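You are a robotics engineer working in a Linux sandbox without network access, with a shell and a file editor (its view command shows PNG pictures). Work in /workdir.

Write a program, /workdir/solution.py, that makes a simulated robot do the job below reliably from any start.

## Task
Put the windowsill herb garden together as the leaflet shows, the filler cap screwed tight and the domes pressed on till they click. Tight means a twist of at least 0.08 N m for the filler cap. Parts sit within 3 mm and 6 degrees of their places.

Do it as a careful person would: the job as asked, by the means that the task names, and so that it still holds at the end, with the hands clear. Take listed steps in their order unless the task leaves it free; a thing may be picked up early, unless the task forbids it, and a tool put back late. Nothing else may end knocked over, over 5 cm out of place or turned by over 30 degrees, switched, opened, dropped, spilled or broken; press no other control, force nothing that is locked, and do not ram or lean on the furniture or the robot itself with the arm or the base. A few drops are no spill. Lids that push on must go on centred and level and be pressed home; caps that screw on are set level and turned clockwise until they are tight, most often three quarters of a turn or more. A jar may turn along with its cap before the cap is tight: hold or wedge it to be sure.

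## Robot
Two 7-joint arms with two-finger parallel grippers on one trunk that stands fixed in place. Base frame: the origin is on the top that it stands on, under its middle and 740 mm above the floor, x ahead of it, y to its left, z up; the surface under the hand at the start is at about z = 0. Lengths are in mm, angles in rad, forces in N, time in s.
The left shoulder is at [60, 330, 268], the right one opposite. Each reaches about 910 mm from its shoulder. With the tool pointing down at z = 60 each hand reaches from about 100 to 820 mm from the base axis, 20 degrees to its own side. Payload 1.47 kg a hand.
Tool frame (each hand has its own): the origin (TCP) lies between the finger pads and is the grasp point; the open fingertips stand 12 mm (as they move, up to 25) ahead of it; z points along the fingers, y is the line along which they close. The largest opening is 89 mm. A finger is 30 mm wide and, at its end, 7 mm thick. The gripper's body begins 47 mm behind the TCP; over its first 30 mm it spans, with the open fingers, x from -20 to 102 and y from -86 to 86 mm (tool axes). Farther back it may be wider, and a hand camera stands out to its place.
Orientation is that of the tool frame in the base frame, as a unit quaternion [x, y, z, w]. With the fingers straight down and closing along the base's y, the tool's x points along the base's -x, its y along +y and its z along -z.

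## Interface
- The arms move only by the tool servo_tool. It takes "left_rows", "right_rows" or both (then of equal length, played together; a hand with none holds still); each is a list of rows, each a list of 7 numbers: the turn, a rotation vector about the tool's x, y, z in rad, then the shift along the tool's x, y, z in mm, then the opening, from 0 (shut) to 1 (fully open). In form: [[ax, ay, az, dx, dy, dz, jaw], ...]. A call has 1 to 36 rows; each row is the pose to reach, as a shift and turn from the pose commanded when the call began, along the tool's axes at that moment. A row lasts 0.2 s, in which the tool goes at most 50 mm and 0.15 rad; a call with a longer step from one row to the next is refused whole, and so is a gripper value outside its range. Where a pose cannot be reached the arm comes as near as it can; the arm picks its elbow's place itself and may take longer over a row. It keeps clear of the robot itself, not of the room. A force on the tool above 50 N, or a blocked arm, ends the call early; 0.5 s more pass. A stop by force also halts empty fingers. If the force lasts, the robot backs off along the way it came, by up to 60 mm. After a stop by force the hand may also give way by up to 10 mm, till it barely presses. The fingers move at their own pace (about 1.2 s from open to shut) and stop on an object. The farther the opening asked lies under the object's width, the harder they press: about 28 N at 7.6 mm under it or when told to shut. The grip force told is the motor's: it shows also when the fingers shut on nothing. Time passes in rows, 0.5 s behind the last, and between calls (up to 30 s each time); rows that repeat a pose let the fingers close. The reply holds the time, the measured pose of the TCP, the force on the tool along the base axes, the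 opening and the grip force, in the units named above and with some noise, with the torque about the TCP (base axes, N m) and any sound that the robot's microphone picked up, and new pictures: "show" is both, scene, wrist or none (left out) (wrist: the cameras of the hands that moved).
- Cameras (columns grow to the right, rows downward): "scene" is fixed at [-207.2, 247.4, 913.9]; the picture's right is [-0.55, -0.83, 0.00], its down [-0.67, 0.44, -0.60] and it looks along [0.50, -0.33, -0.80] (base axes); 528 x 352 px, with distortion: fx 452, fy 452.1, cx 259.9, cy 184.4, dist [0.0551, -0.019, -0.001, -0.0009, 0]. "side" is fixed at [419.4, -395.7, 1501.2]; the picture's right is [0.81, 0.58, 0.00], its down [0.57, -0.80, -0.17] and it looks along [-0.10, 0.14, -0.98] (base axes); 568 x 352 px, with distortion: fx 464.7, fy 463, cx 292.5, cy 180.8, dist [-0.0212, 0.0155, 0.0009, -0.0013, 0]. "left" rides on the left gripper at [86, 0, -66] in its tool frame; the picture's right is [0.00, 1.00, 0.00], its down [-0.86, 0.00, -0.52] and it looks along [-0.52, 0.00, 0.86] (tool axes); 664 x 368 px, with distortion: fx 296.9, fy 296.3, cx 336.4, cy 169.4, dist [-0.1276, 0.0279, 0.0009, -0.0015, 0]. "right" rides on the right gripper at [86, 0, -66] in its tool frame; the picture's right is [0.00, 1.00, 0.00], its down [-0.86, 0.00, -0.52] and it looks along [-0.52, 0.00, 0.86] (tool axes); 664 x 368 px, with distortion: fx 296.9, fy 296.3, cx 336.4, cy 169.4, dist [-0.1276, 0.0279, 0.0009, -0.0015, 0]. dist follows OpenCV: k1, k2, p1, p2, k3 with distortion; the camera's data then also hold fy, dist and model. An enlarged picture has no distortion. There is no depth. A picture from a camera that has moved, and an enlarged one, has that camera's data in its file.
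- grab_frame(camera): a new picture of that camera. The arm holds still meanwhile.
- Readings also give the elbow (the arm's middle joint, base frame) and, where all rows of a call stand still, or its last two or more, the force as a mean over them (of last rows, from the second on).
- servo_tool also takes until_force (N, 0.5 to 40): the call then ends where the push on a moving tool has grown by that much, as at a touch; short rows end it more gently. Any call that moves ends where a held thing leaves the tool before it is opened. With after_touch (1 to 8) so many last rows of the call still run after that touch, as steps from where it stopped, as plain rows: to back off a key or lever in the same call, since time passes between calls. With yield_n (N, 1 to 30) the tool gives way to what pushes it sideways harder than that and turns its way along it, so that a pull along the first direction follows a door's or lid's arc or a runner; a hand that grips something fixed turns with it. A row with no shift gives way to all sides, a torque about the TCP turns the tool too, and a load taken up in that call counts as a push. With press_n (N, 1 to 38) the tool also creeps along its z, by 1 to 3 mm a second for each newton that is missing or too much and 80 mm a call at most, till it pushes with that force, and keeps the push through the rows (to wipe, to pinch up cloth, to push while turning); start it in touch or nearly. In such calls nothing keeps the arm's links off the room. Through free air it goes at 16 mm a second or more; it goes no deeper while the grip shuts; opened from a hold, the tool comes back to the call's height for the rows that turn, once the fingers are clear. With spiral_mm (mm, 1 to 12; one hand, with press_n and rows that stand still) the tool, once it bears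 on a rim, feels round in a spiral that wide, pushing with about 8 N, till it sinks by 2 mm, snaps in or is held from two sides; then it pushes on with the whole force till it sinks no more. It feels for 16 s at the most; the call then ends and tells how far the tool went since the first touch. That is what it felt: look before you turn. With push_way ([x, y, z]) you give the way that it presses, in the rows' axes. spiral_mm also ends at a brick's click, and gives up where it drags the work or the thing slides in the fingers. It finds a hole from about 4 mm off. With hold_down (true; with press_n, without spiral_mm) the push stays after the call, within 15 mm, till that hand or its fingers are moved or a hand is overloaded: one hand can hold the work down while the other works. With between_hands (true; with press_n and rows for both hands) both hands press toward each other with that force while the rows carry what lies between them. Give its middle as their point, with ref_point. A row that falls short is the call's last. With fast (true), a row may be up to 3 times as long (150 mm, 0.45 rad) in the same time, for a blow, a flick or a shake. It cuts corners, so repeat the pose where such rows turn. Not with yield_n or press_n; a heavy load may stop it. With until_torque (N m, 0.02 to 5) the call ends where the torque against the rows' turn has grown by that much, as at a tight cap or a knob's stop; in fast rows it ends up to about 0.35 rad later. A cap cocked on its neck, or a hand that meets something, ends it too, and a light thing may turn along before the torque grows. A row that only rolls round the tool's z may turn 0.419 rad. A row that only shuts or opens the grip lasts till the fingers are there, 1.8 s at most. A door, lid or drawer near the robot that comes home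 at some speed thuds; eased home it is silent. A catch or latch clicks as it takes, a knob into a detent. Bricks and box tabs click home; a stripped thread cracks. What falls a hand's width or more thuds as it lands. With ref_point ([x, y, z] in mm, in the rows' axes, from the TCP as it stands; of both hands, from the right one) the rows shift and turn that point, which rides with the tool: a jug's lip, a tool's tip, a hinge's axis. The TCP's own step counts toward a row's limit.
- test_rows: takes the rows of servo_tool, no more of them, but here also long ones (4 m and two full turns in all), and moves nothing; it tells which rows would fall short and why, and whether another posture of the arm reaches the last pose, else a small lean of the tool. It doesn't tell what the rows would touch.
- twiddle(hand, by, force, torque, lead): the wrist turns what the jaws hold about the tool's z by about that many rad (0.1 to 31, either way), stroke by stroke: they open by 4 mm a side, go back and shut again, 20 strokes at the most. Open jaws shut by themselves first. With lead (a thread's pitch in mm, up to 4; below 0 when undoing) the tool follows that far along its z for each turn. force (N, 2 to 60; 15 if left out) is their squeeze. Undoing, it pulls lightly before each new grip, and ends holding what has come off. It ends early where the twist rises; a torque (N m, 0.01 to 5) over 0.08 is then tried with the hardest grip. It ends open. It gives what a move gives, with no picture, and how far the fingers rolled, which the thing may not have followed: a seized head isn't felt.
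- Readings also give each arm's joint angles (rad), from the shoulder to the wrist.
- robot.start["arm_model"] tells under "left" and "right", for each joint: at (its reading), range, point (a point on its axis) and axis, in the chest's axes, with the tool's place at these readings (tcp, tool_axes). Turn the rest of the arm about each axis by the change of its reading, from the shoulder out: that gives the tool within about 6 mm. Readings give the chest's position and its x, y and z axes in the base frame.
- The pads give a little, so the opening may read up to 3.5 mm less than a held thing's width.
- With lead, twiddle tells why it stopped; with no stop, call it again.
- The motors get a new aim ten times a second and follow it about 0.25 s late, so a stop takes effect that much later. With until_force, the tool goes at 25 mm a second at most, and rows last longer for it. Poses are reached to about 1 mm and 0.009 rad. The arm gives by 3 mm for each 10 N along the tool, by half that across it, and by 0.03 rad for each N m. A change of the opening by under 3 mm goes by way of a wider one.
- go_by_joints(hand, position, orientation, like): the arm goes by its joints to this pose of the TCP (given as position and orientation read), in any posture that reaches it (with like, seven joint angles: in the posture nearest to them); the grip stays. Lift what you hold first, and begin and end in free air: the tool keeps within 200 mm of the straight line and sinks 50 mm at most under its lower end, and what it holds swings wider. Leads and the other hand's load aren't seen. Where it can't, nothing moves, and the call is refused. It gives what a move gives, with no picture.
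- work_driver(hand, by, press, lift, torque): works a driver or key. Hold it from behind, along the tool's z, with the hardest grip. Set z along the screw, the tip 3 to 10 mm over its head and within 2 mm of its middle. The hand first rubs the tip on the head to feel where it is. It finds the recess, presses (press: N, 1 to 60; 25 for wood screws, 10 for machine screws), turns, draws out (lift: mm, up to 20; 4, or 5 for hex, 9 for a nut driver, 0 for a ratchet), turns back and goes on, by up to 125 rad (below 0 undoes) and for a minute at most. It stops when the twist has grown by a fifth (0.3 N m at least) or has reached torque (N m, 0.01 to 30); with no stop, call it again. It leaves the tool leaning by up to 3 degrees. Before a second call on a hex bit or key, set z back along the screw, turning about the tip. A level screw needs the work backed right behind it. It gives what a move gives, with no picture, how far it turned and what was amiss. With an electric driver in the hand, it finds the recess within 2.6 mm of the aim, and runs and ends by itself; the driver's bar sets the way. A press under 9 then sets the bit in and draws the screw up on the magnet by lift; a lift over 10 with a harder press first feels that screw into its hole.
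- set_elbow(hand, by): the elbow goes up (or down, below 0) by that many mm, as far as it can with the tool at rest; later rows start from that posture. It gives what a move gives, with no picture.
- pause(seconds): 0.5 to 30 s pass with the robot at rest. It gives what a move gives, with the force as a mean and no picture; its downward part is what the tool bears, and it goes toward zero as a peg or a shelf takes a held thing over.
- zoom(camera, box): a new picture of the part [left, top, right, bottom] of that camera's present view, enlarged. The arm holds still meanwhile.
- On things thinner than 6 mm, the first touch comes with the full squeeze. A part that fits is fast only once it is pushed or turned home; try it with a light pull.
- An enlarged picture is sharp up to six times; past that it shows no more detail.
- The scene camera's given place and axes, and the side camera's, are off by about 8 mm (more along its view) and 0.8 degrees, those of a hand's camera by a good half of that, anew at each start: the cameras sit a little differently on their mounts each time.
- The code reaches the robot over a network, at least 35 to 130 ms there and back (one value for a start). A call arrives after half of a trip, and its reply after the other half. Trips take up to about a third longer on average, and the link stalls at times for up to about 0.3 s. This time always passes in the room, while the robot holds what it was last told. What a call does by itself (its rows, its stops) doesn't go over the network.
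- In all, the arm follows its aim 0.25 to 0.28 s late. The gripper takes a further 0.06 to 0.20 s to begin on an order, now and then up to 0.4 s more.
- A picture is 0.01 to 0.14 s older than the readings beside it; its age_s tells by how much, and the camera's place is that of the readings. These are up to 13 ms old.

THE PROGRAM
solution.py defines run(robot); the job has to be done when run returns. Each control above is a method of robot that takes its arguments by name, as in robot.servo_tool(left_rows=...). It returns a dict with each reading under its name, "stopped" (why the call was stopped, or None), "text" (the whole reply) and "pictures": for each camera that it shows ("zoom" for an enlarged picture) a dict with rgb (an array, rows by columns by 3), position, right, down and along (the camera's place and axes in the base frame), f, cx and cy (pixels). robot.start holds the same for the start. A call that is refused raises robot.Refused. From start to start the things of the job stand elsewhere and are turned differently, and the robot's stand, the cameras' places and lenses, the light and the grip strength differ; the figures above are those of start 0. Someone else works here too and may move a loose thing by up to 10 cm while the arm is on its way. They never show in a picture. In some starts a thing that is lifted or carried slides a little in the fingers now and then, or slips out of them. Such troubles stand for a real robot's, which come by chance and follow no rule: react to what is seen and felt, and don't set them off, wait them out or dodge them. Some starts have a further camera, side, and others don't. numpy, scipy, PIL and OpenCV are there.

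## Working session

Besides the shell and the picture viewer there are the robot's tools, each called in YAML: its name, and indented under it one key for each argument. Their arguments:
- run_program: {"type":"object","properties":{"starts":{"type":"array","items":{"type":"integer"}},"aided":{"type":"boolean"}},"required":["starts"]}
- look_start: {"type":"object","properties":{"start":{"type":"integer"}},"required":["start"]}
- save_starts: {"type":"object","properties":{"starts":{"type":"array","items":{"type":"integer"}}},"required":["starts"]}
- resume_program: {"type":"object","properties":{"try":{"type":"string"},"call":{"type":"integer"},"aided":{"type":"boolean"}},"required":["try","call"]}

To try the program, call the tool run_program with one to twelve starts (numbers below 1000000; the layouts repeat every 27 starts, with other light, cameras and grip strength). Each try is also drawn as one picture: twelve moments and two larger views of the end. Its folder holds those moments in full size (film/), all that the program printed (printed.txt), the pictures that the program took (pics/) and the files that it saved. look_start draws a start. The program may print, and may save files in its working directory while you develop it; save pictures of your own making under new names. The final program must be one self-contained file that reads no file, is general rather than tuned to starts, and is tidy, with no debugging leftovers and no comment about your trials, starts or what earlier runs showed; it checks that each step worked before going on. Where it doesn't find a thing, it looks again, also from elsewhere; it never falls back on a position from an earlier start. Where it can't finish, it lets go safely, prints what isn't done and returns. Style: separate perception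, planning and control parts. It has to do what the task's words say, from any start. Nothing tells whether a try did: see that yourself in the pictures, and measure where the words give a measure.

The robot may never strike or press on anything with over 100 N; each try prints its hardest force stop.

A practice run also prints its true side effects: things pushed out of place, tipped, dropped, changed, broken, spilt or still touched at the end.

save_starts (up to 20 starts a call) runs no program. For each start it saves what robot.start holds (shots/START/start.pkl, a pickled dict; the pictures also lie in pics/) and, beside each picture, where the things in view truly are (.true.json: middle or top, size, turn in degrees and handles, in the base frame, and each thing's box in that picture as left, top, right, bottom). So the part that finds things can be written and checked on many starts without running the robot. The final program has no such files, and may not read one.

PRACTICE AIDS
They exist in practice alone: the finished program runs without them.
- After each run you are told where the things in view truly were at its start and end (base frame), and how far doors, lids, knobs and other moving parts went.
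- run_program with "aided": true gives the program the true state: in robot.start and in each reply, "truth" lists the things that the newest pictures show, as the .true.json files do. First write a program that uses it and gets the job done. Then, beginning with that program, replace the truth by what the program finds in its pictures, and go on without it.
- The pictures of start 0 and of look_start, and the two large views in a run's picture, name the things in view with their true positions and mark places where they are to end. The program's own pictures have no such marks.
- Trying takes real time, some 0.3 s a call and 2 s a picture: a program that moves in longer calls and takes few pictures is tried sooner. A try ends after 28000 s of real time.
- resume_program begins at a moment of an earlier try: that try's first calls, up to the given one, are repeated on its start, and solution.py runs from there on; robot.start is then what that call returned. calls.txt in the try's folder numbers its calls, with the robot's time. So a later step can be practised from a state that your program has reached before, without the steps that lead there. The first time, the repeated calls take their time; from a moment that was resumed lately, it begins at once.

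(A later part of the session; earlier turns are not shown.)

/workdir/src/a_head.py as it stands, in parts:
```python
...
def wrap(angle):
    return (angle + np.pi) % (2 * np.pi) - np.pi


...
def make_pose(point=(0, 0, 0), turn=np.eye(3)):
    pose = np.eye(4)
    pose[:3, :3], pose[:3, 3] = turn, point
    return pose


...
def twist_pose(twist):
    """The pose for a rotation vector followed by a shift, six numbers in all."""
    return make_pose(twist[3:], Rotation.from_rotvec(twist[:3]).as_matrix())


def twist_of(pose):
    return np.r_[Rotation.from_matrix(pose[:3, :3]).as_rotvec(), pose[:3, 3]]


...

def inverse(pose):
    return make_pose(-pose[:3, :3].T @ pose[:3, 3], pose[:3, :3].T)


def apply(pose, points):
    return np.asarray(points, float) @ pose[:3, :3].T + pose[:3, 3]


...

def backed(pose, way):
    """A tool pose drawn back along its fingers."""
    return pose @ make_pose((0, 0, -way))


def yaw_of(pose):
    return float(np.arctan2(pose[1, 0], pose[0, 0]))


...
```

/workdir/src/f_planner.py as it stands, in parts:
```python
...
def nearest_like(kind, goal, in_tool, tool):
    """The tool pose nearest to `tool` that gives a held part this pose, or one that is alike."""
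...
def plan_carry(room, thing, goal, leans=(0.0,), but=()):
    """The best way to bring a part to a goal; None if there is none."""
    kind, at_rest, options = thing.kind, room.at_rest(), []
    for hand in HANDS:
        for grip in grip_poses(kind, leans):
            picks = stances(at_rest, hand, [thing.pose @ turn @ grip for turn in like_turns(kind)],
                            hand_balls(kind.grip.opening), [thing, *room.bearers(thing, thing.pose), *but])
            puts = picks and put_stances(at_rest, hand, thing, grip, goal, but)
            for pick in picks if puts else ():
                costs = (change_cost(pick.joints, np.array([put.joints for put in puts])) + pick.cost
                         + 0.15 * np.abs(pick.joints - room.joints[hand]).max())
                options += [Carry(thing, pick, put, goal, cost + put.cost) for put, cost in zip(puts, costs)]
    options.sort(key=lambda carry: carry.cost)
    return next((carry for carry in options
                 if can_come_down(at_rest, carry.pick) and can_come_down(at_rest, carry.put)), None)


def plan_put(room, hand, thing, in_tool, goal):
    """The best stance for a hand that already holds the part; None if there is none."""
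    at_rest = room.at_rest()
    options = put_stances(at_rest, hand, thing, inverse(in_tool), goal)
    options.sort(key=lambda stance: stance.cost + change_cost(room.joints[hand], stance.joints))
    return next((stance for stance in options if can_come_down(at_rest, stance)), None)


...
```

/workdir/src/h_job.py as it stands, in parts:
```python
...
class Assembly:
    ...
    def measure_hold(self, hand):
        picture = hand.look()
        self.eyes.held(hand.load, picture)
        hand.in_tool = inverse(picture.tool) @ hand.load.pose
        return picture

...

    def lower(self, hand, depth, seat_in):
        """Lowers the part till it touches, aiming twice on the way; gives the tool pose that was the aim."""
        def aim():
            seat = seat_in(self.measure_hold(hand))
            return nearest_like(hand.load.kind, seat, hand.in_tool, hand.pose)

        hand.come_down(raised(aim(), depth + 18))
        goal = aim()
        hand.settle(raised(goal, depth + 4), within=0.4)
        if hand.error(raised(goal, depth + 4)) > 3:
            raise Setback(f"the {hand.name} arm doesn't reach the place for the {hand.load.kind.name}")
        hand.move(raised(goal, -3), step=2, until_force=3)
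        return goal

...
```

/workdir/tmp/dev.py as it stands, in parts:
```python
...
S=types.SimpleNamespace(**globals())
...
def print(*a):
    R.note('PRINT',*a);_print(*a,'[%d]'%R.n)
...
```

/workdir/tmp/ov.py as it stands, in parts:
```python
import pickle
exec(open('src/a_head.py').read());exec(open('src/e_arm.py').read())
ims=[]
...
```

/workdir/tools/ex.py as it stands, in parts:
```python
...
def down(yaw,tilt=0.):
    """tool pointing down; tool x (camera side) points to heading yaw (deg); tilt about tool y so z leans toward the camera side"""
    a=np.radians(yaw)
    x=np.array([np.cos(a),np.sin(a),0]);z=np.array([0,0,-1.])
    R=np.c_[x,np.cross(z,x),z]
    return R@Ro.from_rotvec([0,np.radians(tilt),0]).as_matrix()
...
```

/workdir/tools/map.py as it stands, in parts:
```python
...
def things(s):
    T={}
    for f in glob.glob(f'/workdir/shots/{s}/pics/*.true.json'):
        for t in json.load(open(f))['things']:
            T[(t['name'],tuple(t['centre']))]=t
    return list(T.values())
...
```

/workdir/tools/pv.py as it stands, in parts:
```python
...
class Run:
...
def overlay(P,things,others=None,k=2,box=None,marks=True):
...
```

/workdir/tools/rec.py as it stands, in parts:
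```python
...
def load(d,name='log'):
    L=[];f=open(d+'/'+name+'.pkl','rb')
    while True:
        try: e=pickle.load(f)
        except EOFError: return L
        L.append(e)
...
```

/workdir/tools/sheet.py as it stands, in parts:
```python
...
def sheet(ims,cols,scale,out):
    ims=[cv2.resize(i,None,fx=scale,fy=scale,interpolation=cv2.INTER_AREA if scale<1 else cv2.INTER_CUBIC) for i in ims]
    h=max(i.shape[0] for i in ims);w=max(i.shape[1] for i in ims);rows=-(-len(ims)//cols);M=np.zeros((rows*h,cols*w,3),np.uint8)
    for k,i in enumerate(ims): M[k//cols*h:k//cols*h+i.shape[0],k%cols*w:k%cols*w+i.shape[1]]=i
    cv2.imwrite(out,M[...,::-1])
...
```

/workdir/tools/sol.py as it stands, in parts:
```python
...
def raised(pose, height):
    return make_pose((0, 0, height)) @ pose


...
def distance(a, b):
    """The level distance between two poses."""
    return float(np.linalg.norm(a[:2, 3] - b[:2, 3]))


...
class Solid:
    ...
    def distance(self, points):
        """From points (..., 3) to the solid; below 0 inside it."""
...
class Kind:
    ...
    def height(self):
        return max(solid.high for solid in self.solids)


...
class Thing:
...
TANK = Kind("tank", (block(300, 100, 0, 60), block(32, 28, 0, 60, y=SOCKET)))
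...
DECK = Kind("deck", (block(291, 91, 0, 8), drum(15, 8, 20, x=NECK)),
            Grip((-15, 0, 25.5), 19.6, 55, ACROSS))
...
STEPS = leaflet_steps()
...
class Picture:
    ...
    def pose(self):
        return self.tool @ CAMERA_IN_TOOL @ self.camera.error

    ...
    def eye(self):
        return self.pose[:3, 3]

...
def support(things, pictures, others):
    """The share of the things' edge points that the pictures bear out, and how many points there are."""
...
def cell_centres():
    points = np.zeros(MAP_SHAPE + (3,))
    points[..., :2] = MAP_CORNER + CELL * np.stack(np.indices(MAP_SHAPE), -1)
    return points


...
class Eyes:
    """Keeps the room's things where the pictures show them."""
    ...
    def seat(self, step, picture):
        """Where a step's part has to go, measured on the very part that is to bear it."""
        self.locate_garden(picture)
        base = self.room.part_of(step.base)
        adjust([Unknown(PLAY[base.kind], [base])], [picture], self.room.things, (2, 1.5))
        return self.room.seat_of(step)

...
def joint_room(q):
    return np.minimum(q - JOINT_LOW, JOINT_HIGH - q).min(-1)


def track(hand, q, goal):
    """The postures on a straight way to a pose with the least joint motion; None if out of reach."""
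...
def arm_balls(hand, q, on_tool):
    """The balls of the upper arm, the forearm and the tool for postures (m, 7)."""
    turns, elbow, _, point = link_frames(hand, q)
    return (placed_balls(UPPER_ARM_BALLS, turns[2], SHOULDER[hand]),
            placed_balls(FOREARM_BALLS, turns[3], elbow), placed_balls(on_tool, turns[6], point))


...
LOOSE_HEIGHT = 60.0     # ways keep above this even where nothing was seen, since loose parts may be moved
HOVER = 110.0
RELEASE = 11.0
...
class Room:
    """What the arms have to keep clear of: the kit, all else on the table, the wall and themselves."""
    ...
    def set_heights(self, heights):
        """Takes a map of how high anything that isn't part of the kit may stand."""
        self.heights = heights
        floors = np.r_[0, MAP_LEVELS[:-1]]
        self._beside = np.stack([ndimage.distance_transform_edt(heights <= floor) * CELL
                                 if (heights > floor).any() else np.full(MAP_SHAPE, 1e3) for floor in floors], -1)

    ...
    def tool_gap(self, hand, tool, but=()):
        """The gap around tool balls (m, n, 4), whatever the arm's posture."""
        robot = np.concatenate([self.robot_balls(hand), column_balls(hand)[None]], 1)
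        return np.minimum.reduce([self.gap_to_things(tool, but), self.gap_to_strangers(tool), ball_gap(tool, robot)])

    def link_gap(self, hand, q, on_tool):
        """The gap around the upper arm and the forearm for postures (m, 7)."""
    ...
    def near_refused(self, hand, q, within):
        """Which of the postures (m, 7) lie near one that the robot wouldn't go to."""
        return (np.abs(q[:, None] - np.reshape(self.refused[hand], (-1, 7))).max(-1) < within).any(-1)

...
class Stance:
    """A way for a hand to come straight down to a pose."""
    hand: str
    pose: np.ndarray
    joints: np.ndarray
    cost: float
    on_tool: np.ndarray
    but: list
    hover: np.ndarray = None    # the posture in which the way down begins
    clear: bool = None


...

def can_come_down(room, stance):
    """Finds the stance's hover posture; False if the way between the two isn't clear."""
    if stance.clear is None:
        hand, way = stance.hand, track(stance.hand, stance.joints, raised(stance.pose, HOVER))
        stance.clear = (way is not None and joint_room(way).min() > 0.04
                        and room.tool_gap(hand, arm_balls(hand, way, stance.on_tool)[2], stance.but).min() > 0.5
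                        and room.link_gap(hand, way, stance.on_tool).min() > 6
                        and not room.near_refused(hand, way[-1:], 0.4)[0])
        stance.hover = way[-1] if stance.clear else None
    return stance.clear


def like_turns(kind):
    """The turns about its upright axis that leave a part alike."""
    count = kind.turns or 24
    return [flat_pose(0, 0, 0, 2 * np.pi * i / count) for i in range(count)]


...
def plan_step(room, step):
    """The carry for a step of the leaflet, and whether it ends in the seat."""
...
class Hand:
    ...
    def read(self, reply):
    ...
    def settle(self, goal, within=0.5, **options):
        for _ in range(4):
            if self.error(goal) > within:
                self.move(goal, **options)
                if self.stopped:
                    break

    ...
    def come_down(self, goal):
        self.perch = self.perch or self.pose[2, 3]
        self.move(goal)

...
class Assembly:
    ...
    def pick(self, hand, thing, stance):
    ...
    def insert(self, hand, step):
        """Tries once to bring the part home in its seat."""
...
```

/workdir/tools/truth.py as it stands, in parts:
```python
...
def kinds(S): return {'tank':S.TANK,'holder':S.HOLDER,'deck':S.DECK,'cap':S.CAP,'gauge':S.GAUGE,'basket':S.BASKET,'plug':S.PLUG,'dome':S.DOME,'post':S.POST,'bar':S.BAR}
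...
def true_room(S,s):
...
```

```bash
cd /workdir && cat tmp/dev.py build.py tools/rec.py tools/sheet.py tools/pv.py
```

```text
import sys,time,os,traceback;sys.path.insert(0,'/workdir/tools')
from rec import Rec
import truth as TR, types
S=types.SimpleNamespace(**globals())
np.set_printoptions(precision=1,suppress=True,linewidth=200)
_print=print
def print(*a):
    R.note('PRINT',*a);_print(*a,'[%d]'%R.n)
def versus(tag,thing,pics,others,limit=1.5):
    sh,n=support([thing],pics,others);k=thing.kind;ex=''
    c=[t for t in R.last.get('truth',[]) if TR.kinds(S).get(t['name'].split()[-1]) is k]
    mid=apply(thing.pose,{BAR:[0,29.3,13],TANK:[0,14,30],GAUGE:[0,0,40.5],CAP:[0,0,8],DOME:[0,0,18.5]}.get(k,[0,0,k.height/2]))
    if c:
        t=min(c,key=lambda t:np.linalg.norm(t['centre']-mid));d=mid-t['centre']
        ex='err %s tilt %.1f/%s'%(d,np.degrees(tilt_of(thing.pose)),t['tilt'])+(' yaw %.1f'%np.degrees(wrap(k.turns*(yaw_of(thing.pose)-np.radians(t['yaw'])))/k.turns) if k.turns else '')
        if np.linalg.norm(d[:2])>limit or abs(d[2])>2.5: ex+=' BIG'
    R.note('   >',tag,k.name,'%.2f/%d'%(sh,n),ex)
def spy(name,after):
    fn=getattr(Eyes,name)
    def f(self,*a):
        before=[(t.kind.name,t.pose.copy(),t.step and STEPS.index(t.step),t.lost) for t in self.room.things]
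        idx=[next((i for i,t in enumerate(self.room.things) if t is x),None) for x in a]
        R.state(name,before,idx,{h:(c.error,c.table) for h,c in self.cameras.items()})
        p0=a[0].pose.copy() if isinstance(a[0],Thing) else None
        try: return fn(self,*a)
        finally: after(self,p0,*a)
    setattr(Eyes,name,f)
spy('locate',lambda s,p0,t,p,r:versus('locate',t,[p],s.room.things))
def _held(s,p0,t,p):
    d=twist_of(inverse(p.tool)@t.pose@inverse(p0)@p.tool);versus('held d%s p%.1f'%(d[3:],np.degrees(d[1])),t,[p],s.room.things)
spy('held',_held)
spy('seat',lambda s,p0,st,p:versus('base g%.2f'%support(s.room.garden(),[p],s.room.things)[0],s.room.part_of(st.base),[p],s.room.things))
spy('is_seated',lambda s,p0,t,ps:versus('seated %s'%twist_of(inverse(s.room.seat_of(t.step))@t.pose)[3:],t,ps,s.room.things))
spy('find_again',lambda s,p0,t,ps:versus('again lost=%s'%t.lost,t,ps,s.room.things))
def _stock(s,p0,ps):
    import pickle;pickle.dump(s.room.heights,open('heights.pkl','wb'))
    R.note('   > stock',' '.join('%s %.2f'%(t.kind.name[-4:],support([t],ps,s.room.things)[0]) for t in s.room.things),[twist_of(c.error)*[57,57,57,1,1,1] for c in s.cameras.values()])
spy('take_stock',_stock)
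def labelled(name):
    fn=getattr(Assembly,name)
    def f(self,*a):
        old=R.label;k=next((x.kind.name for x in a if hasattr(x,'kind')),'');R.label=name+' '+k;R.note('==',R.label)
        try: return fn(self,*a)
        finally: R.label=old
    setattr(Assembly,name,f)
for n in('survey','pick','put_in','set_down','search_for'): labelled(n)
def run(robot):
    global R,A
    R=Rec(robot);A=Assembly(R)
    try: A.run()
    except Exception as e: print('CRASH',traceback.format_exc()[-600:])
import glob,sys
parts=sorted(glob.glob('/workdir/src/[a-z]_*.py'))
s=''.join(open(p).read() for p in parts)
open('/workdir/tools/sol.py','w').write(s)
if len(sys.argv)>1 and sys.argv[1]!='final': s+='\n\n'+open(sys.argv[1]).read()
if len(sys.argv)>1: open('/workdir/solution.py','w').write(s)
print(len(s.split('\n')),'lines')
import pickle,time,os,glob,numpy as np,cv2
class Rec:
    """wraps the robot, logs all replies"""
    def __init__(s,robot):
        s._r=robot;s.Refused=robot.Refused;s.start=robot.start;s.label='';s.f=open('log.pkl','wb');s.last=robot.start;s.n=0
        s.g=open('states.pkl','wb');s.txt=open('trace.txt','w');s._log('start',{},robot.start)
    def note(s,*a): print(*a,file=s.txt,flush=True)
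    def state(s,*a):
        pickle.dump((s.n,)+a,s.g);s.g.flush()
    def _log(s,name,kw,r):
        d={k:v for k,v in r.items() if k not in('pictures','arm_model')}
        d['pictures']={c:{**p,'rgb':cv2.imencode('.png',p['rgb'])[1]} for c,p in (r.get('pictures') or {}).items() if c in('left','right','zoom')}
        pickle.dump(dict(n=s.n,call=name,kw=kw,label=s.label,reply=d),s.f);s.f.flush()
        h=kw.get('hand') or kw.get('camera') or ('left' if 'left_rows' in kw else 'right')
        ex=[l[:150] for l in r.get('text','').split('\n') if l and not l.startswith(('left_','right_','chest','time','stops so')) and 'joints allow' not in l]
        o={k:v for k,v in kw.items() if k not in('hand','camera','left_rows','right_rows','show','position','orientation','like')}
        rows=kw.get(h+'_rows')
        if name=='grab_frame': s.note(s.n,'pic',h,s.label)
        elif h+'_position' in r: s.note(s.n,name[:5],h[0],r.get('time'),r[h+'_position'],'F',r[h+'_force'],'T',r[h+'_torque'],'gap',r[h+'_finger_gap'],('rows%d %s'%(len(rows),np.round(rows[-1],2).tolist())) if rows else 'dq%.2f'%abs(np.array(kw['like'])-r[h+'_joint angles']).max() if 'like' in kw else '',o or '',ex or '')
    def __getattr__(s,name):
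        fn=getattr(s._r,name)
        def call(**kw):
            try: r=fn(**kw)
            except s.Refused as e:
                s.note('REFUSED',name,str(e)[:200],np.round(kw.get('position',0)),np.round(kw.get('like',0),2));raise
            s.n+=1;s.last=r;s._log(name,kw,r);return r
        return call
def load(d,name='log'):
    L=[];f=open(d+'/'+name+'.pkl','rb')
    while True:
        try: e=pickle.load(f)
        except EOFError: return L
        L.append(e)
def pic(e,h=None):
    P=e['reply']['pictures'];h=h or next(iter(P));p=dict(P[h]);p['rgb']=cv2.imdecode(p['rgb'],1);return h,p
import sys,re;sys.path.insert(0,'/workdir/tools')
import rec,cv2,numpy as np
def sheet(ims,cols,scale,out):
    ims=[cv2.resize(i,None,fx=scale,fy=scale,interpolation=cv2.INTER_AREA if scale<1 else cv2.INTER_CUBIC) for i in ims]
    h=max(i.shape[0] for i in ims);w=max(i.shape[1] for i in ims);rows=-(-len(ims)//cols);M=np.zeros((rows*h,cols*w,3),np.uint8)
    for k,i in enumerate(ims): M[k//cols*h:k//cols*h+i.shape[0],k%cols*w:k%cols*w+i.shape[1]]=i
    cv2.imwrite(out,M[...,::-1])
def pics(d,pat=''):
    return [(e,)+rec.pic(e) for e in rec.load(d) if e['call'] in('grab_frame','zoom') and re.search(pat,e['label']+' #%d#'%e['n'])]
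if __name__=='__main__':
    d,pat,cols,scale=sys.argv[1:5];P=pics('runs/'+d,pat)
    if len(sys.argv)>5: P=[P[int(i)] for i in sys.argv[5].split(',')]
    ims=[]
    for e,h,p in P:
        im=p['rgb'].copy();cv2.putText(im,'%d %s'%(e['n'],e['label']),(3,14),0,.5,(255,255,0),1);ims.append(im)
    sheet(ims,int(cols),float(scale),'tmp/a.png');print(len(ims))
"""offline perception helpers"""
import sys,pickle,os,re,glob;sys.path.insert(0,'/workdir/tools')
import rec,cv2,numpy as np,sol as S,truth as TR
from sheet import sheet
np.set_printoptions(precision=2,suppress=True,linewidth=200)
class Run:
    def __init__(s,name):
        s.name=name;s.start=int(name.split('start')[-1]);s.cams={h:S.Camera() for h in S.HANDS};s.P=[];gap={};tcp={}
        for e in rec.load('/workdir/runs/'+name):
            r=e['reply']
            for h in S.HANDS:
                if h+'_finger_gap' in r: gap[h]=r[h+'_finger_gap'];tcp[h]=r[h+'_position']
            if e['call']=='grab_frame':
                h,p=rec.pic(e);P=S.Picture(s.cams[h],p,tcp[h],gap[h]);P.hand=h;P.n=e['n'];P.label=e['label'];P.truth=r.get('truth');P.gap=gap[h];s.P.append(P)
        for h,c in s.cams.items():
            g=np.stack(np.meshgrid(np.arange(150,450,8.),np.arange(-300,300,8.)+S.SHOULDER[h][1],[0.]),-1).reshape(-1,3);v=[]
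            for P in s.sel('survey',h):
                px=P.project(g);px=px[P.contains(px)&(px[:,1]<220)].astype(int);v.append(P.rgb[px[:,1],px[:,0]])
            c.table=np.median(np.vstack(v),0)
        f='/workdir/tmp/mount_%s.pkl'%name
        if os.path.exists(f):
            for h,e in pickle.load(open(f,'rb')).items(): s.cams[h].error=e
    def save(s): pickle.dump({h:c.error for h,c in s.cams.items()},open('/workdir/tmp/mount_%s.pkl'%s.name,'wb'))
    def sel(s,pat,h=None): return [P for P in s.P if re.search(pat,P.label+' #%d#'%P.n) and h in(None,P.hand)]
def true_things(P): return [x for x in(TR.thing_of(S,t) for t in P.truth) if x]
def overlay(P,things,others=None,k=2,box=None,marks=True):
    im=P.rgb;x0,y0=0,0
    if box is not None: x0,y0,x1,y1=[int(v) for v in box];x0=max(x0,0);y0=max(y0,0);im=im[y0:y1,x0:x1]
    im=cv2.resize(im,None,fx=k,fy=k,interpolation=cv2.INTER_CUBIC)
    for e in S.edges_of(things,[P],things if others is None else others) if marks else []:
        o,f=e.measure(2)
        for p,ok in zip(e.pixels,f&(abs(o)<1.2)):
            cv2.circle(im,tuple((((p-[x0,y0]+.5)*k-.5)*16).astype(int).tolist()),16,(255,255,0) if ok else (255,0,255),-1,cv2.LINE_AA,4)
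    return im
```

```bash
cd /workdir && cat tmp/seat0.py; cat tmp/feas.py; cat tools/truth.py; grep -h '>' runs/012_start0/trace.txt | head -30; python3 - <<'E'
import sys;sys.path.insert(0,'tools')
import rec,numpy as np
for s in rec.load('runs/012_start0','states')[:14]:
    if s[2]:
        P=s[2][0][1][:3,:3];print(s[0],s[1],np.abs(P@P.T-np.eye(3)).max())
E
```

```text
import sys,time;sys.path.insert(0,'tools')
from pv import *
from sol import *
R=Run(sys.argv[1]);ims=[]
for k in(CAP,GAUGE,BASKET,PLUG,DOME,POST):
    Ps=R.sel('put_in '+k.name)
    for P in (Ps[-2],Ps[-1]):
        T=true_things(P);t=min([x for x in T if x.kind is k],key=lambda x:distance(x.pose,P.tool))
        c=P.project(apply(t.pose,[[0,0,k.height/2]]))[0];c=np.clip(c,[100,75],[564,293])
        ims.append(overlay(P,T,k=2,box=[c[0]-100,c[1]-75,c[0]+100,c[1]+75]));print(k.name,'%.2f %d'%support([t],[P],T),end='; ')
sheet(ims,4,1,'tmp/a.png')
import sys,time,pickle,glob;sys.path.insert(0,'tools')
import sol as S,truth as TR,numpy as np
from sol import *
for s in map(int,sys.argv[1:]):
    room=TR.true_room(S,s);f=glob.glob('tmp/stock_*_start%d.pkl'%s);t0=time.time();o=[]
    if f: room.set_heights(pickle.load(open(f[0],'rb'))[2])
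    for step in STEPS[1:]:
        for _ in range(3):
            try: c,final=plan_step(room,step)
            except Setback: o.append('FAIL-'+step.kind.name[-4:]);t=[t for t in room.of_kind(step.kind) if not t.step][0];t.pose=room.seat_of(step);t.step=step;break
            lean=np.arccos(-c.pick.pose[2,2]);c.thing.pose=c.goal
            o.append(step.kind.name[-3:]+c.pick.hand[0].upper()+('' if final else '>')+('~%.1f'%lean if lean>.1 else '')+('!' if c.pick.joints[5]*c.put.joints[5]<0 else '')+('%.0f'%c.cost if c.cost>8 else ''))
            if final: c.thing.step=step;break
    print(s,'map' if f else '',' '.join(o),'%.0fs'%(time.time()-t0),flush=True)
import numpy as np
def kinds(S): return {'tank':S.TANK,'holder':S.HOLDER,'deck':S.DECK,'cap':S.CAP,'gauge':S.GAUGE,'basket':S.BASKET,'plug':S.PLUG,'dome':S.DOME,'post':S.POST,'bar':S.BAR}
def thing_of(S,t):
    n=t['name'].split()[-1];k=kinds(S).get(n)
    if k is None: return None
    a=np.radians(t['yaw']);c=np.array(t['centre'][:2],float);ly=np.array([-np.sin(a),np.cos(a)])
    if n=='tank': c-=14*ly
    if n=='bar': c-=29.3*ly
    if n=='holder': a+=np.pi/2
    return S.Thing(k,S.flat_pose(*c,t['foot_top_z'][0],a))
def true_room(S,s):
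    from map import things
    T=things(s);room=S.Room();room.things=[x for x in(thing_of(S,t) for t in T) if x]
    if not room.of_kind(S.HOLDER):
        g,p=room.of_kind(S.GAUGE)[0].pose,room.of_kind(S.POST)[0].pose;d=p[:2,3]-g[:2,3]
        room.things.append(S.Thing(S.HOLDER,S.flat_pose(*(g[:2,3]+d/2),0,np.arctan2(d[1],d[0]))))
    d=room.of_kind(S.DECK)[0].pose[:2,3]
    lf=[t['centre'] for t in T if 'leaflet' in t['name']];lf=lf[0] if lf else [d[0]+170,d[1]]
    C=S.cell_centres();H=np.zeros(S.MAP_SHAPE)
    m=(abs(C[...,1]-lf[1])<213)&(abs(C[...,0]-lf[0])<99);H[m]=np.minimum(270,(C[...,0][m]-lf[0]+99)*2.7+5)
    ymax=max(t.pose[1,3] for t in room.things);H[(C[...,1]>ymax+85)&(C[...,0]>150)]=150;H[(C[...,1]>ymax+150)&(C[...,0]>lf[0]-100)]=270
    room.furnish(room.things,H)
    room.joints={h:S.rest_posture(h) for h in S.HANDS}
    return room
   > stock tank 0.92 deck 0.93  bar 0.89  cap 0.81 sket 1.00 sket 0.90 sket 0.85 plug 1.00 plug 0.99 plug 1.00 dome 0.97 dome 0.94 dome 0.93 auge 0.90 lder 0.55 post 0.75 [array([ 0.2,  0.3, -0.1,  3.1,  0.8,  1.2]), array([-0. , -0.1, -0.3, -0.8, -0.8, 12.4])]
   > locate deck 1.00/272 err [-0.  -0.1 -0. ] tilt 0.0/0 yaw -0.0
   > locate deck 0.97/229 err [ 0.3  0.1 -0. ] tilt 0.0/0 yaw 0.0
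   > held d[ 0.2 -0.2 -0.2] p-0.2 deck 0.73/173 err [-0.2 -0.2  0.2] tilt 0.1/0 yaw -0.2
   > held d[ 0.4 -0.  -0. ] p0.2 deck 0.67/173 err [-0.4  0.2 -0.1] tilt 0.2/0 yaw -0.2
   > base g1.00 tank 1.00/80 err [-1.  -0.7  0. ] tilt 0.0/0 yaw 0.5
   > held d[ 0.   0.1 -0.1] p-0.1 deck 0.68/173 err [0.8 0.8 0.6] tilt 0.4/0 yaw -0.0
   > base g0.91 tank 0.91/58 err [-0.6 -2.1 -0. ] tilt 0.1/0 yaw 0.4 BIG
   > seated [0.2 0.5 0. ] deck 0.03/272 err [-1.   0.4 -0.1] tilt 7.1/0 yaw -0.6
   > seated [ 0.7 -0.2 -0. ] deck 0.04/243 err [-0.4  0.9 -0.1] tilt 7.1/0 yaw -0.6
   > locate deck 0.04/272 err [-0.4  0.9 -0.1] tilt 7.1/0 yaw -0.6
   > again lost=True deck 0.06/530 err [-0.4  0.9 -0.1] tilt 7.1/0 yaw -0.6
   > again lost=True deck 0.06/1131 err [-0.4  0.9 -0.1] tilt 7.1/0 yaw -0.6
   > again lost=True deck 0.06/1136 err [-0.4  0.9 -0.1] tilt 7.1/0 yaw -0.6
   > again lost=True deck 0.06/544 err [-0.4  0.9 -0.1] tilt 7.1/0 yaw -0.6
   > again lost=True deck 0.06/1211 err [-0.4  0.9 -0.1] tilt 7.1/0 yaw -0.6
   > again lost=True deck 0.06/1124 err [-0.4  0.9 -0.1] tilt 7.1/0 yaw -0.6
   > again lost=True deck 0.07/544 err [-0.4  0.9 -0.1] tilt 7.1/0 yaw -0.6
   > again lost=True deck 0.07/1212 err [-0.4  0.9 -0.1] tilt 7.1/0 yaw -0.6
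   > again lost=True deck 0.05/1125 err [-0.4  0.9 -0.1] tilt 7.1/0 yaw -0.6
   > again lost=True deck 0.07/544 err [-0.4  0.9 -0.1] tilt 7.1/0 yaw -0.6
   > again lost=True deck 0.07/1212 err [-0.4  0.9 -0.1] tilt 7.1/0 yaw -0.6
   > again lost=True deck 0.05/1128 err [-0.4  0.9 -0.1] tilt 7.1/0 yaw -0.6
35 locate 3.803402037760861e-12
37 locate 3.803402037760861e-12
47 held 3.803402037760861e-12
50 held 3.803402037760861e-12
50 seat 3.803402037760861e-12
52 held 8.315936383951339e-09
52 seat 8.315936383951339e-09
62 is_seated 0.004430728889102786
64 is_seated 0.004430728889102786
71 locate 0.004430728889102786
75 find_again 0.004430728889102786
81 find_again 0.004430728889102786
109 find_again 0.004430728889102786
```

```bash
cd /workdir && python3 - <<'E'
import re
p='src/a_head.py';s=open(p).read()
s=s.replace('''def inverse(pose):
    return make_pose(-pose[:3, :3].T @ pose[:3, 3], pose[:3, :3].T)


''','''def inverse(pose):
    return np.linalg.inv(pose)


''').replace('''def backed(pose, way):
    """A tool pose drawn back along its fingers."""
    return pose @ make_pose((0, 0, -way))


''','')
open(p,'w').write(s)
E
python3 build.py
cat >> tools/pv.py <<'E'
KN={k.name:k for k in S.KIT}
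def replay(R,state):
    """Eyes as they were before a logged call; gives (eyes, things, last picture)"""
    n,name,before,idx,cams=state;room=S.Room()
    room.things=[S.Thing(KN[k],S.twist_pose(S.twist_of(p)),None if st is None else S.STEPS[st],lost) for k,p,st,lost in before]
    E=S.Eyes(room)
    for h,(e,t) in cams.items(): R.cams[h].error=e;R.cams[h].table=t
    E.cameras=R.cams;P=[p for p in R.P if p.n<=n][-1];P.__dict__.pop('colours',None);P.__dict__.pop('light',None)
    return E,[None if i is None else room.things[i] for i in idx],P
def err(thing,P):
    k=thing.kind;c=[t for t in P.truth if TR.kinds(S).get(t['name'].split()[-1]) is k]
    mid=S.apply(thing.pose,{S.BAR:[0,29.3,13],S.TANK:[0,14,30],S.GAUGE:[0,0,40.5],S.CAP:[0,0,8],S.DOME:[0,0,18.5]}.get(k,[0,0,k.height/2]))
    if not c: return np.full(4,np.nan)
    t=min(c,key=lambda t:np.linalg.norm(t['centre']-mid))
    return np.r_[mid-t['centre'],np.degrees(S.wrap(k.turns*(S.yaw_of(thing.pose)-np.radians(t['yaw'])))/k.turns) if k.turns else 0]
E
cat > tmp/r1.py <<'E'
import sys;sys.path.insert(0,'tools')
from pv import *
ims=[]
for s in (0,2,4,5,18):
    R=Run('012_start%d'%s)
    for st in [x for x in rec.load('runs/'+R.name,'states') if x[1]=='seat'][:2]:
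        E,_,P=replay(R,st);tank=E.room.things[0];e0=err(tank,P);s0=S.support([tank],[P],E.room.things)
        im=overlay(P,E.room.things,k=1)
        E.seat(S.STEPS[1],P);print(s,st[0],e0,'%.2f %d'%s0,'->',err(tank,P))
        if s in(0,2,4): ims.append(im)
sheet(ims,2,1,'tmp/a.png')
E
python3 tmp/r1.py
```

```text
1784 lines
0 50 [-0.59 -0.63  0.    0.35] 1.00 80 -> [-0.97 -0.69  0.    0.46]
0 52 [-0.97 -0.69  0.    0.46] 0.83 58 -> [-0.56 -2.06  0.    0.42]
2 50 [ 0.62 -0.57 -0.   -0.26] 0.90 83 -> [ 0.13 -0.47 -0.   -0.21]
2 52 [ 0.13 -0.47 -0.   -0.21] 0.35 65 -> [ 1.44  0.56  0.   -0.15]
4 65 [ 0.76  0.23 -0.   -0.32] 0.99 79 -> [ 1.03  0.42 -0.   -0.33]
4 67 [ 1.03  0.42 -0.   -0.33] 0.84 64 -> [ 0.89  0.47  0.   -0.35]
5 52 [-0.14 -0.08 -0.    0.02] 1.00 81 -> [-0.01 -0.27  0.    0.05]
5 54 [-0.01 -0.27  0.    0.05] 1.00 65 -> [ 0.23 -0.12  0.    0.08]
18 53 [ 0.45  0.88  0.   -0.16] 0.95 79 -> [ 1.14  0.49  0.   -0.13]
18 55 [ 1.14  0.49  0.   -0.13] 0.95 62 -> [ 1.51  0.23  0.   -0.09]
```

View /workdir/tmp/a.png

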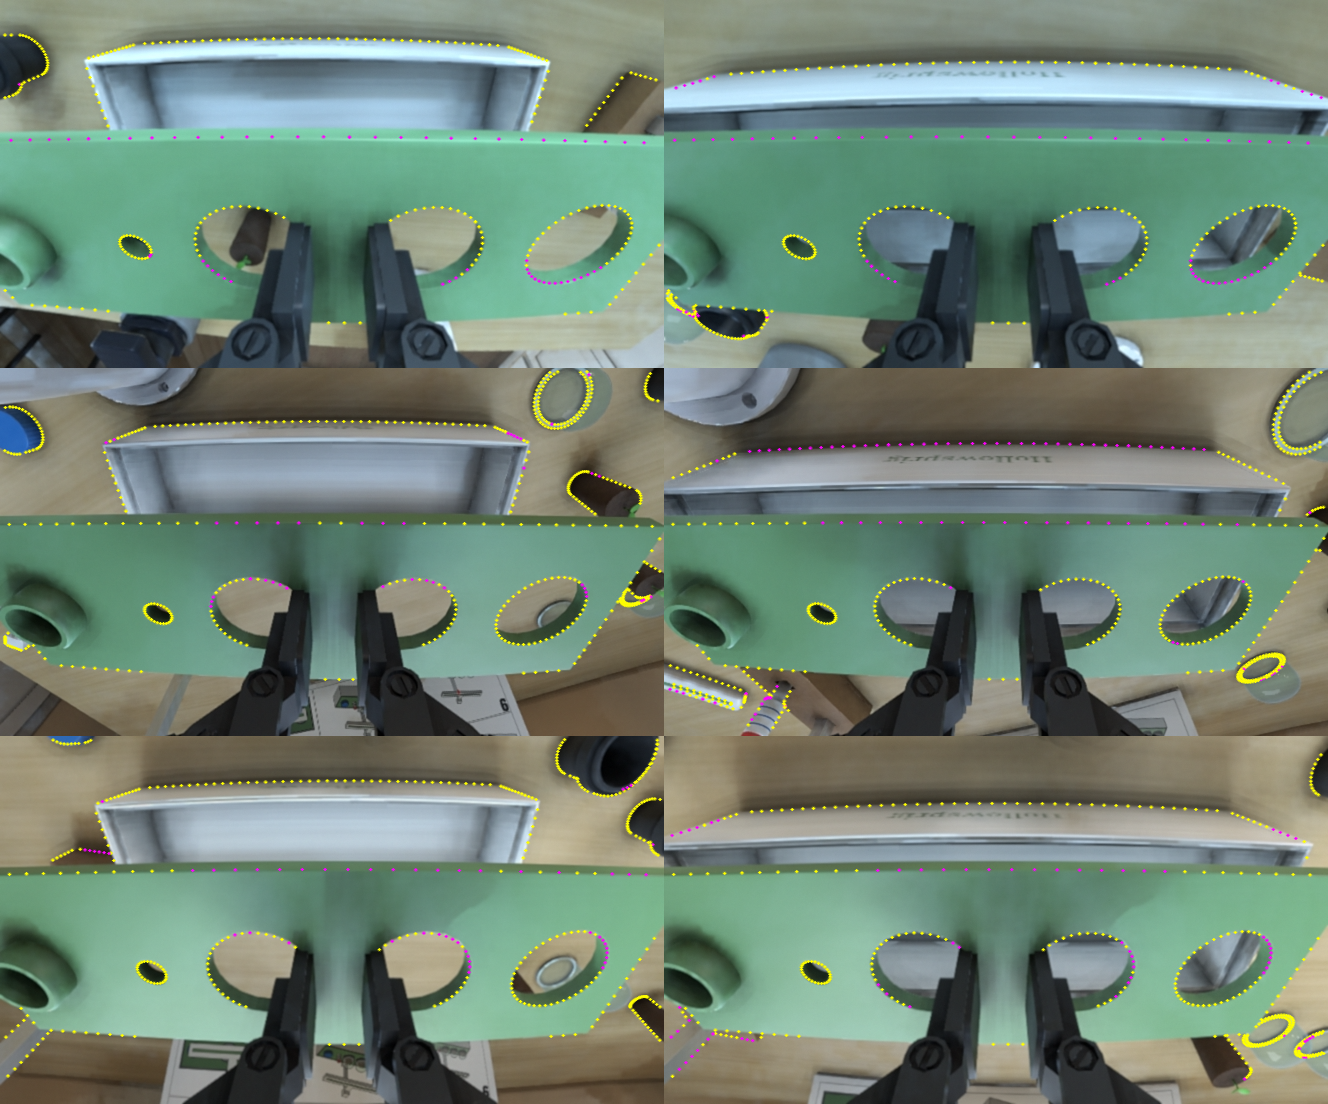

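```bash
cd /workdir && python3 - <<'E'
p='src/f_planner.py';s=open(p).read()
old=s[s.index('def can_come_down'):s.index('def like_turns')]
new='''def can_come_down(room, stance):
    """Finds the stance's hover posture; False if there is none from which the way down is clear."""
    hand = stance.hand
    while stance.hover is None and stance.heights:
        way = track(hand, stance.joints, raised(stance.pose, stance.heights.pop(0)))
        if (way is not None and joint_room(way).min() > 0.04
                and room.tool_gap(hand, arm_balls(hand, way, stance.on_tool)[2], stance.but).min() > 0.5
                and room.link_gap(hand, way, stance.on_tool).min() > 6
                and not room.near_refused(hand, way[-1:], 0.4)[0]):
            stance.hover = way[-1]
    return stance.hover is not None


'''
s=s.replace(old,new).replace('''    clear: bool = None
''','''    heights: list = field(default_factory=lambda: list(HOVERS))     # those not yet tried for it
''').replace('HOVER = 110.0','HOVERS = (110.0, 75.0)')
open(p,'w').write(s)
E
python3 build.py; grep -n HOVER src/*.py
cat > tmp/f8.py <<'E'
import sys,time,pickle,glob;sys.path.insert(0,'tools')
import sol as S,truth as TR,numpy as np,cv2
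from sol import *
np.set_printoptions(precision=1,suppress=True)
room=TR.true_room(S,8);H=pickle.load(open('runs/012_start8/heights.pkl','rb'));room.set_heights(H)
print([(t.kind.name,t.pose[:2,3].round(),round(np.degrees(yaw_of(t.pose)))) for t in room.things if t.kind in(TANK,DECK)])
try:
    c,f=plan_step(room,STEPS[1]);print(c.pick.hand,f,c.cost,c.pick.heights,c.put.heights,np.arccos(-c.pick.pose[2,2]))
except Setback as e: print(e)
im=cv2.applyColorMap((H/280*255).astype(np.uint8),cv2.COLORMAP_JET)
C=cell_centres();C[...,2]=6
for t in room.things: im[t.distance(C)<0]=255
cv2.imwrite('tmp/a.png',cv2.resize(im[::-1,::-1],None,fx=2,fy=2,interpolation=cv2.INTER_NEAREST))
E
python3 tmp/f8.py
```

```text
1785 lines
src/f_planner.py:9:HOVERS = (110.0, 75.0)
src/f_planner.py:212:    heights: list = field(default_factory=lambda: list(HOVERS))     # those not yet tried for it
[('tank', array([ 235., -307.]), -91), ('deck', array([ 401., -322.]), -89)]
no deck can be brought to its seat
```

View /workdir/tmp/a.png

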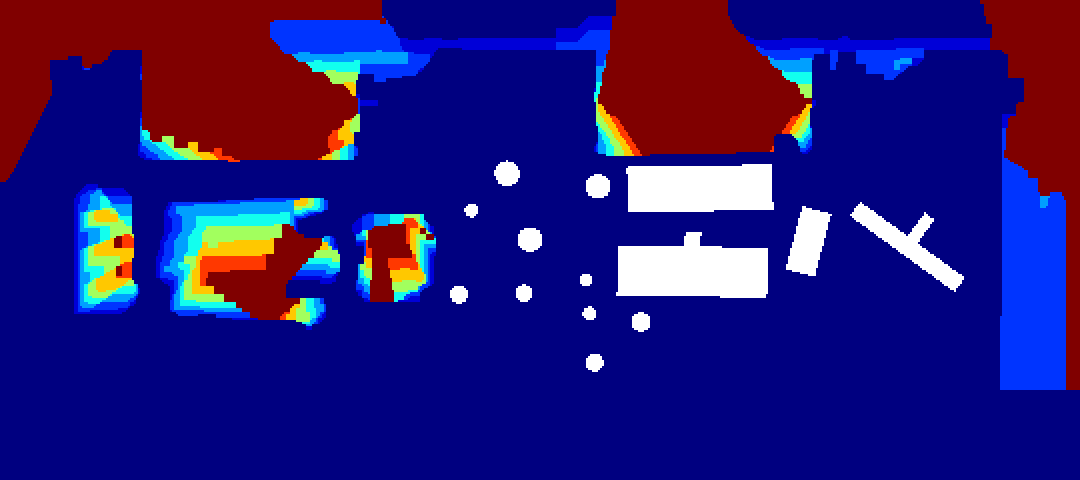

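```bash
cd /workdir && python3 - <<'E'
p='src/f_planner.py';s=open(p).read()
s=s.replace('''def can_come_down(room, stance):
    """Finds the stance's hover posture; False if there is none from which the way down is clear."""
    hand = stance.hand
    while stance.hover is None and stance.heights:
''','''def hovers_for(kind):
    """Only the flat deck is clear of its seat at the lowest height."""
    return HOVERS if kind is DECK else HOVERS[:-1]


def can_come_down(room, stance, least):
    """Finds the stance's hover posture; False if there is none, this high at least, with a clear way down."""
    hand = stance.hand
    while stance.hover is None and stance.heights and stance.heights[0] >= least:
''').replace('HOVERS = (110.0, 75.0)','HOVERS = (110.0, 75.0, 45.0)')
s=s.replace('''    return next((carry for carry in options
                 if can_come_down(at_rest, carry.pick) and can_come_down(at_rest, carry.put)), None)
''','''    return next((carry for least in hovers_for(kind) for carry in options
                 if can_come_down(at_rest, carry.pick, least) and can_come_down(at_rest, carry.put, least)), None)
''').replace('''    return next((stance for stance in options if can_come_down(at_rest, stance)), None)
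''','''    return next((stance for least in hovers_for(thing.kind) for stance in options
                 if can_come_down(at_rest, stance, least)), None)
''')
open(p,'w').write(s)
p='src/h_job.py';s=open(p).read()
old=s[s.index('    def lower(self'):s.index('        hand.settle(raised(goal, depth + 4), within=0.4)')]
new='''    def lower(self, hand, depth, seat_in):
        """Lowers the part till it touches, aiming twice on the way; gives the tool pose that was the aim."""
        kind = hand.load.kind
        seat = seat_in(self.measure_hold(hand))
        hand.come_down(raised(nearest_like(kind, seat, hand.in_tool, hand.pose), depth + 18))
        picture = self.measure_hold(hand)
        if kind is not DECK:    # from close up, the deck hides the tank
            seat = seat_in(picture)
        goal = nearest_like(kind, seat, hand.in_tool, hand.pose)
'''
s=s.replace(old,new)
open(p,'w').write(s)
E
python3 build.py tmp/dev.py; python3 tmp/f8.py; python3 tmp/feas.py 2 3 7 8 13 18
```

```text
1845 lines
[('tank', array([ 235., -307.]), -91), ('deck', array([ 401., -322.]), -89)]
right True 5.377605373111693 [75.0, 45.0] [] 0.0
2 map eckL capR ugeR ketR ketL ketR lugR lugL lugL omeR! omeL omeL ostR barR 10s
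3 map eckL capR ugeR ketR ketL ketR>~0.4 ketL lugR lugL lugL omeR omeL omeL ostR barR 9s
7 map eckL capR>~0.4! capR ugeR ketL ketR ketR lugL lugR lugL omeL omeL omeL>~0.4 omeL ostR barR 14s
8  eckR! capR ugeR ketR ketR ketR lugR lugR lugL omeR omeR omeL ostR barR 10s
13  eckL capR ugeL ketL ketR ketL lugL lugR lugR! omeL omeL omeR>~0.4 omeR ostR barR 12s
18 map eckL capR ugeR ketL ketL ketR lugL lugL lugL omeL omeL omeL ostR~0.4 barR~0.4 11s
```

```bash
cd /workdir && python3 build.py tmp/dev.py && grep -n "hovers_for\|close up" solution.py
```

```text
1845 lines
1211:def hovers_for(kind):
1285:    return next((carry for least in hovers_for(kind) for carry in options
1294:    return next((stance for least in hovers_for(thing.kind) for stance in options
1647:        if kind is not DECK:    # from close up, the deck hides the tank
```

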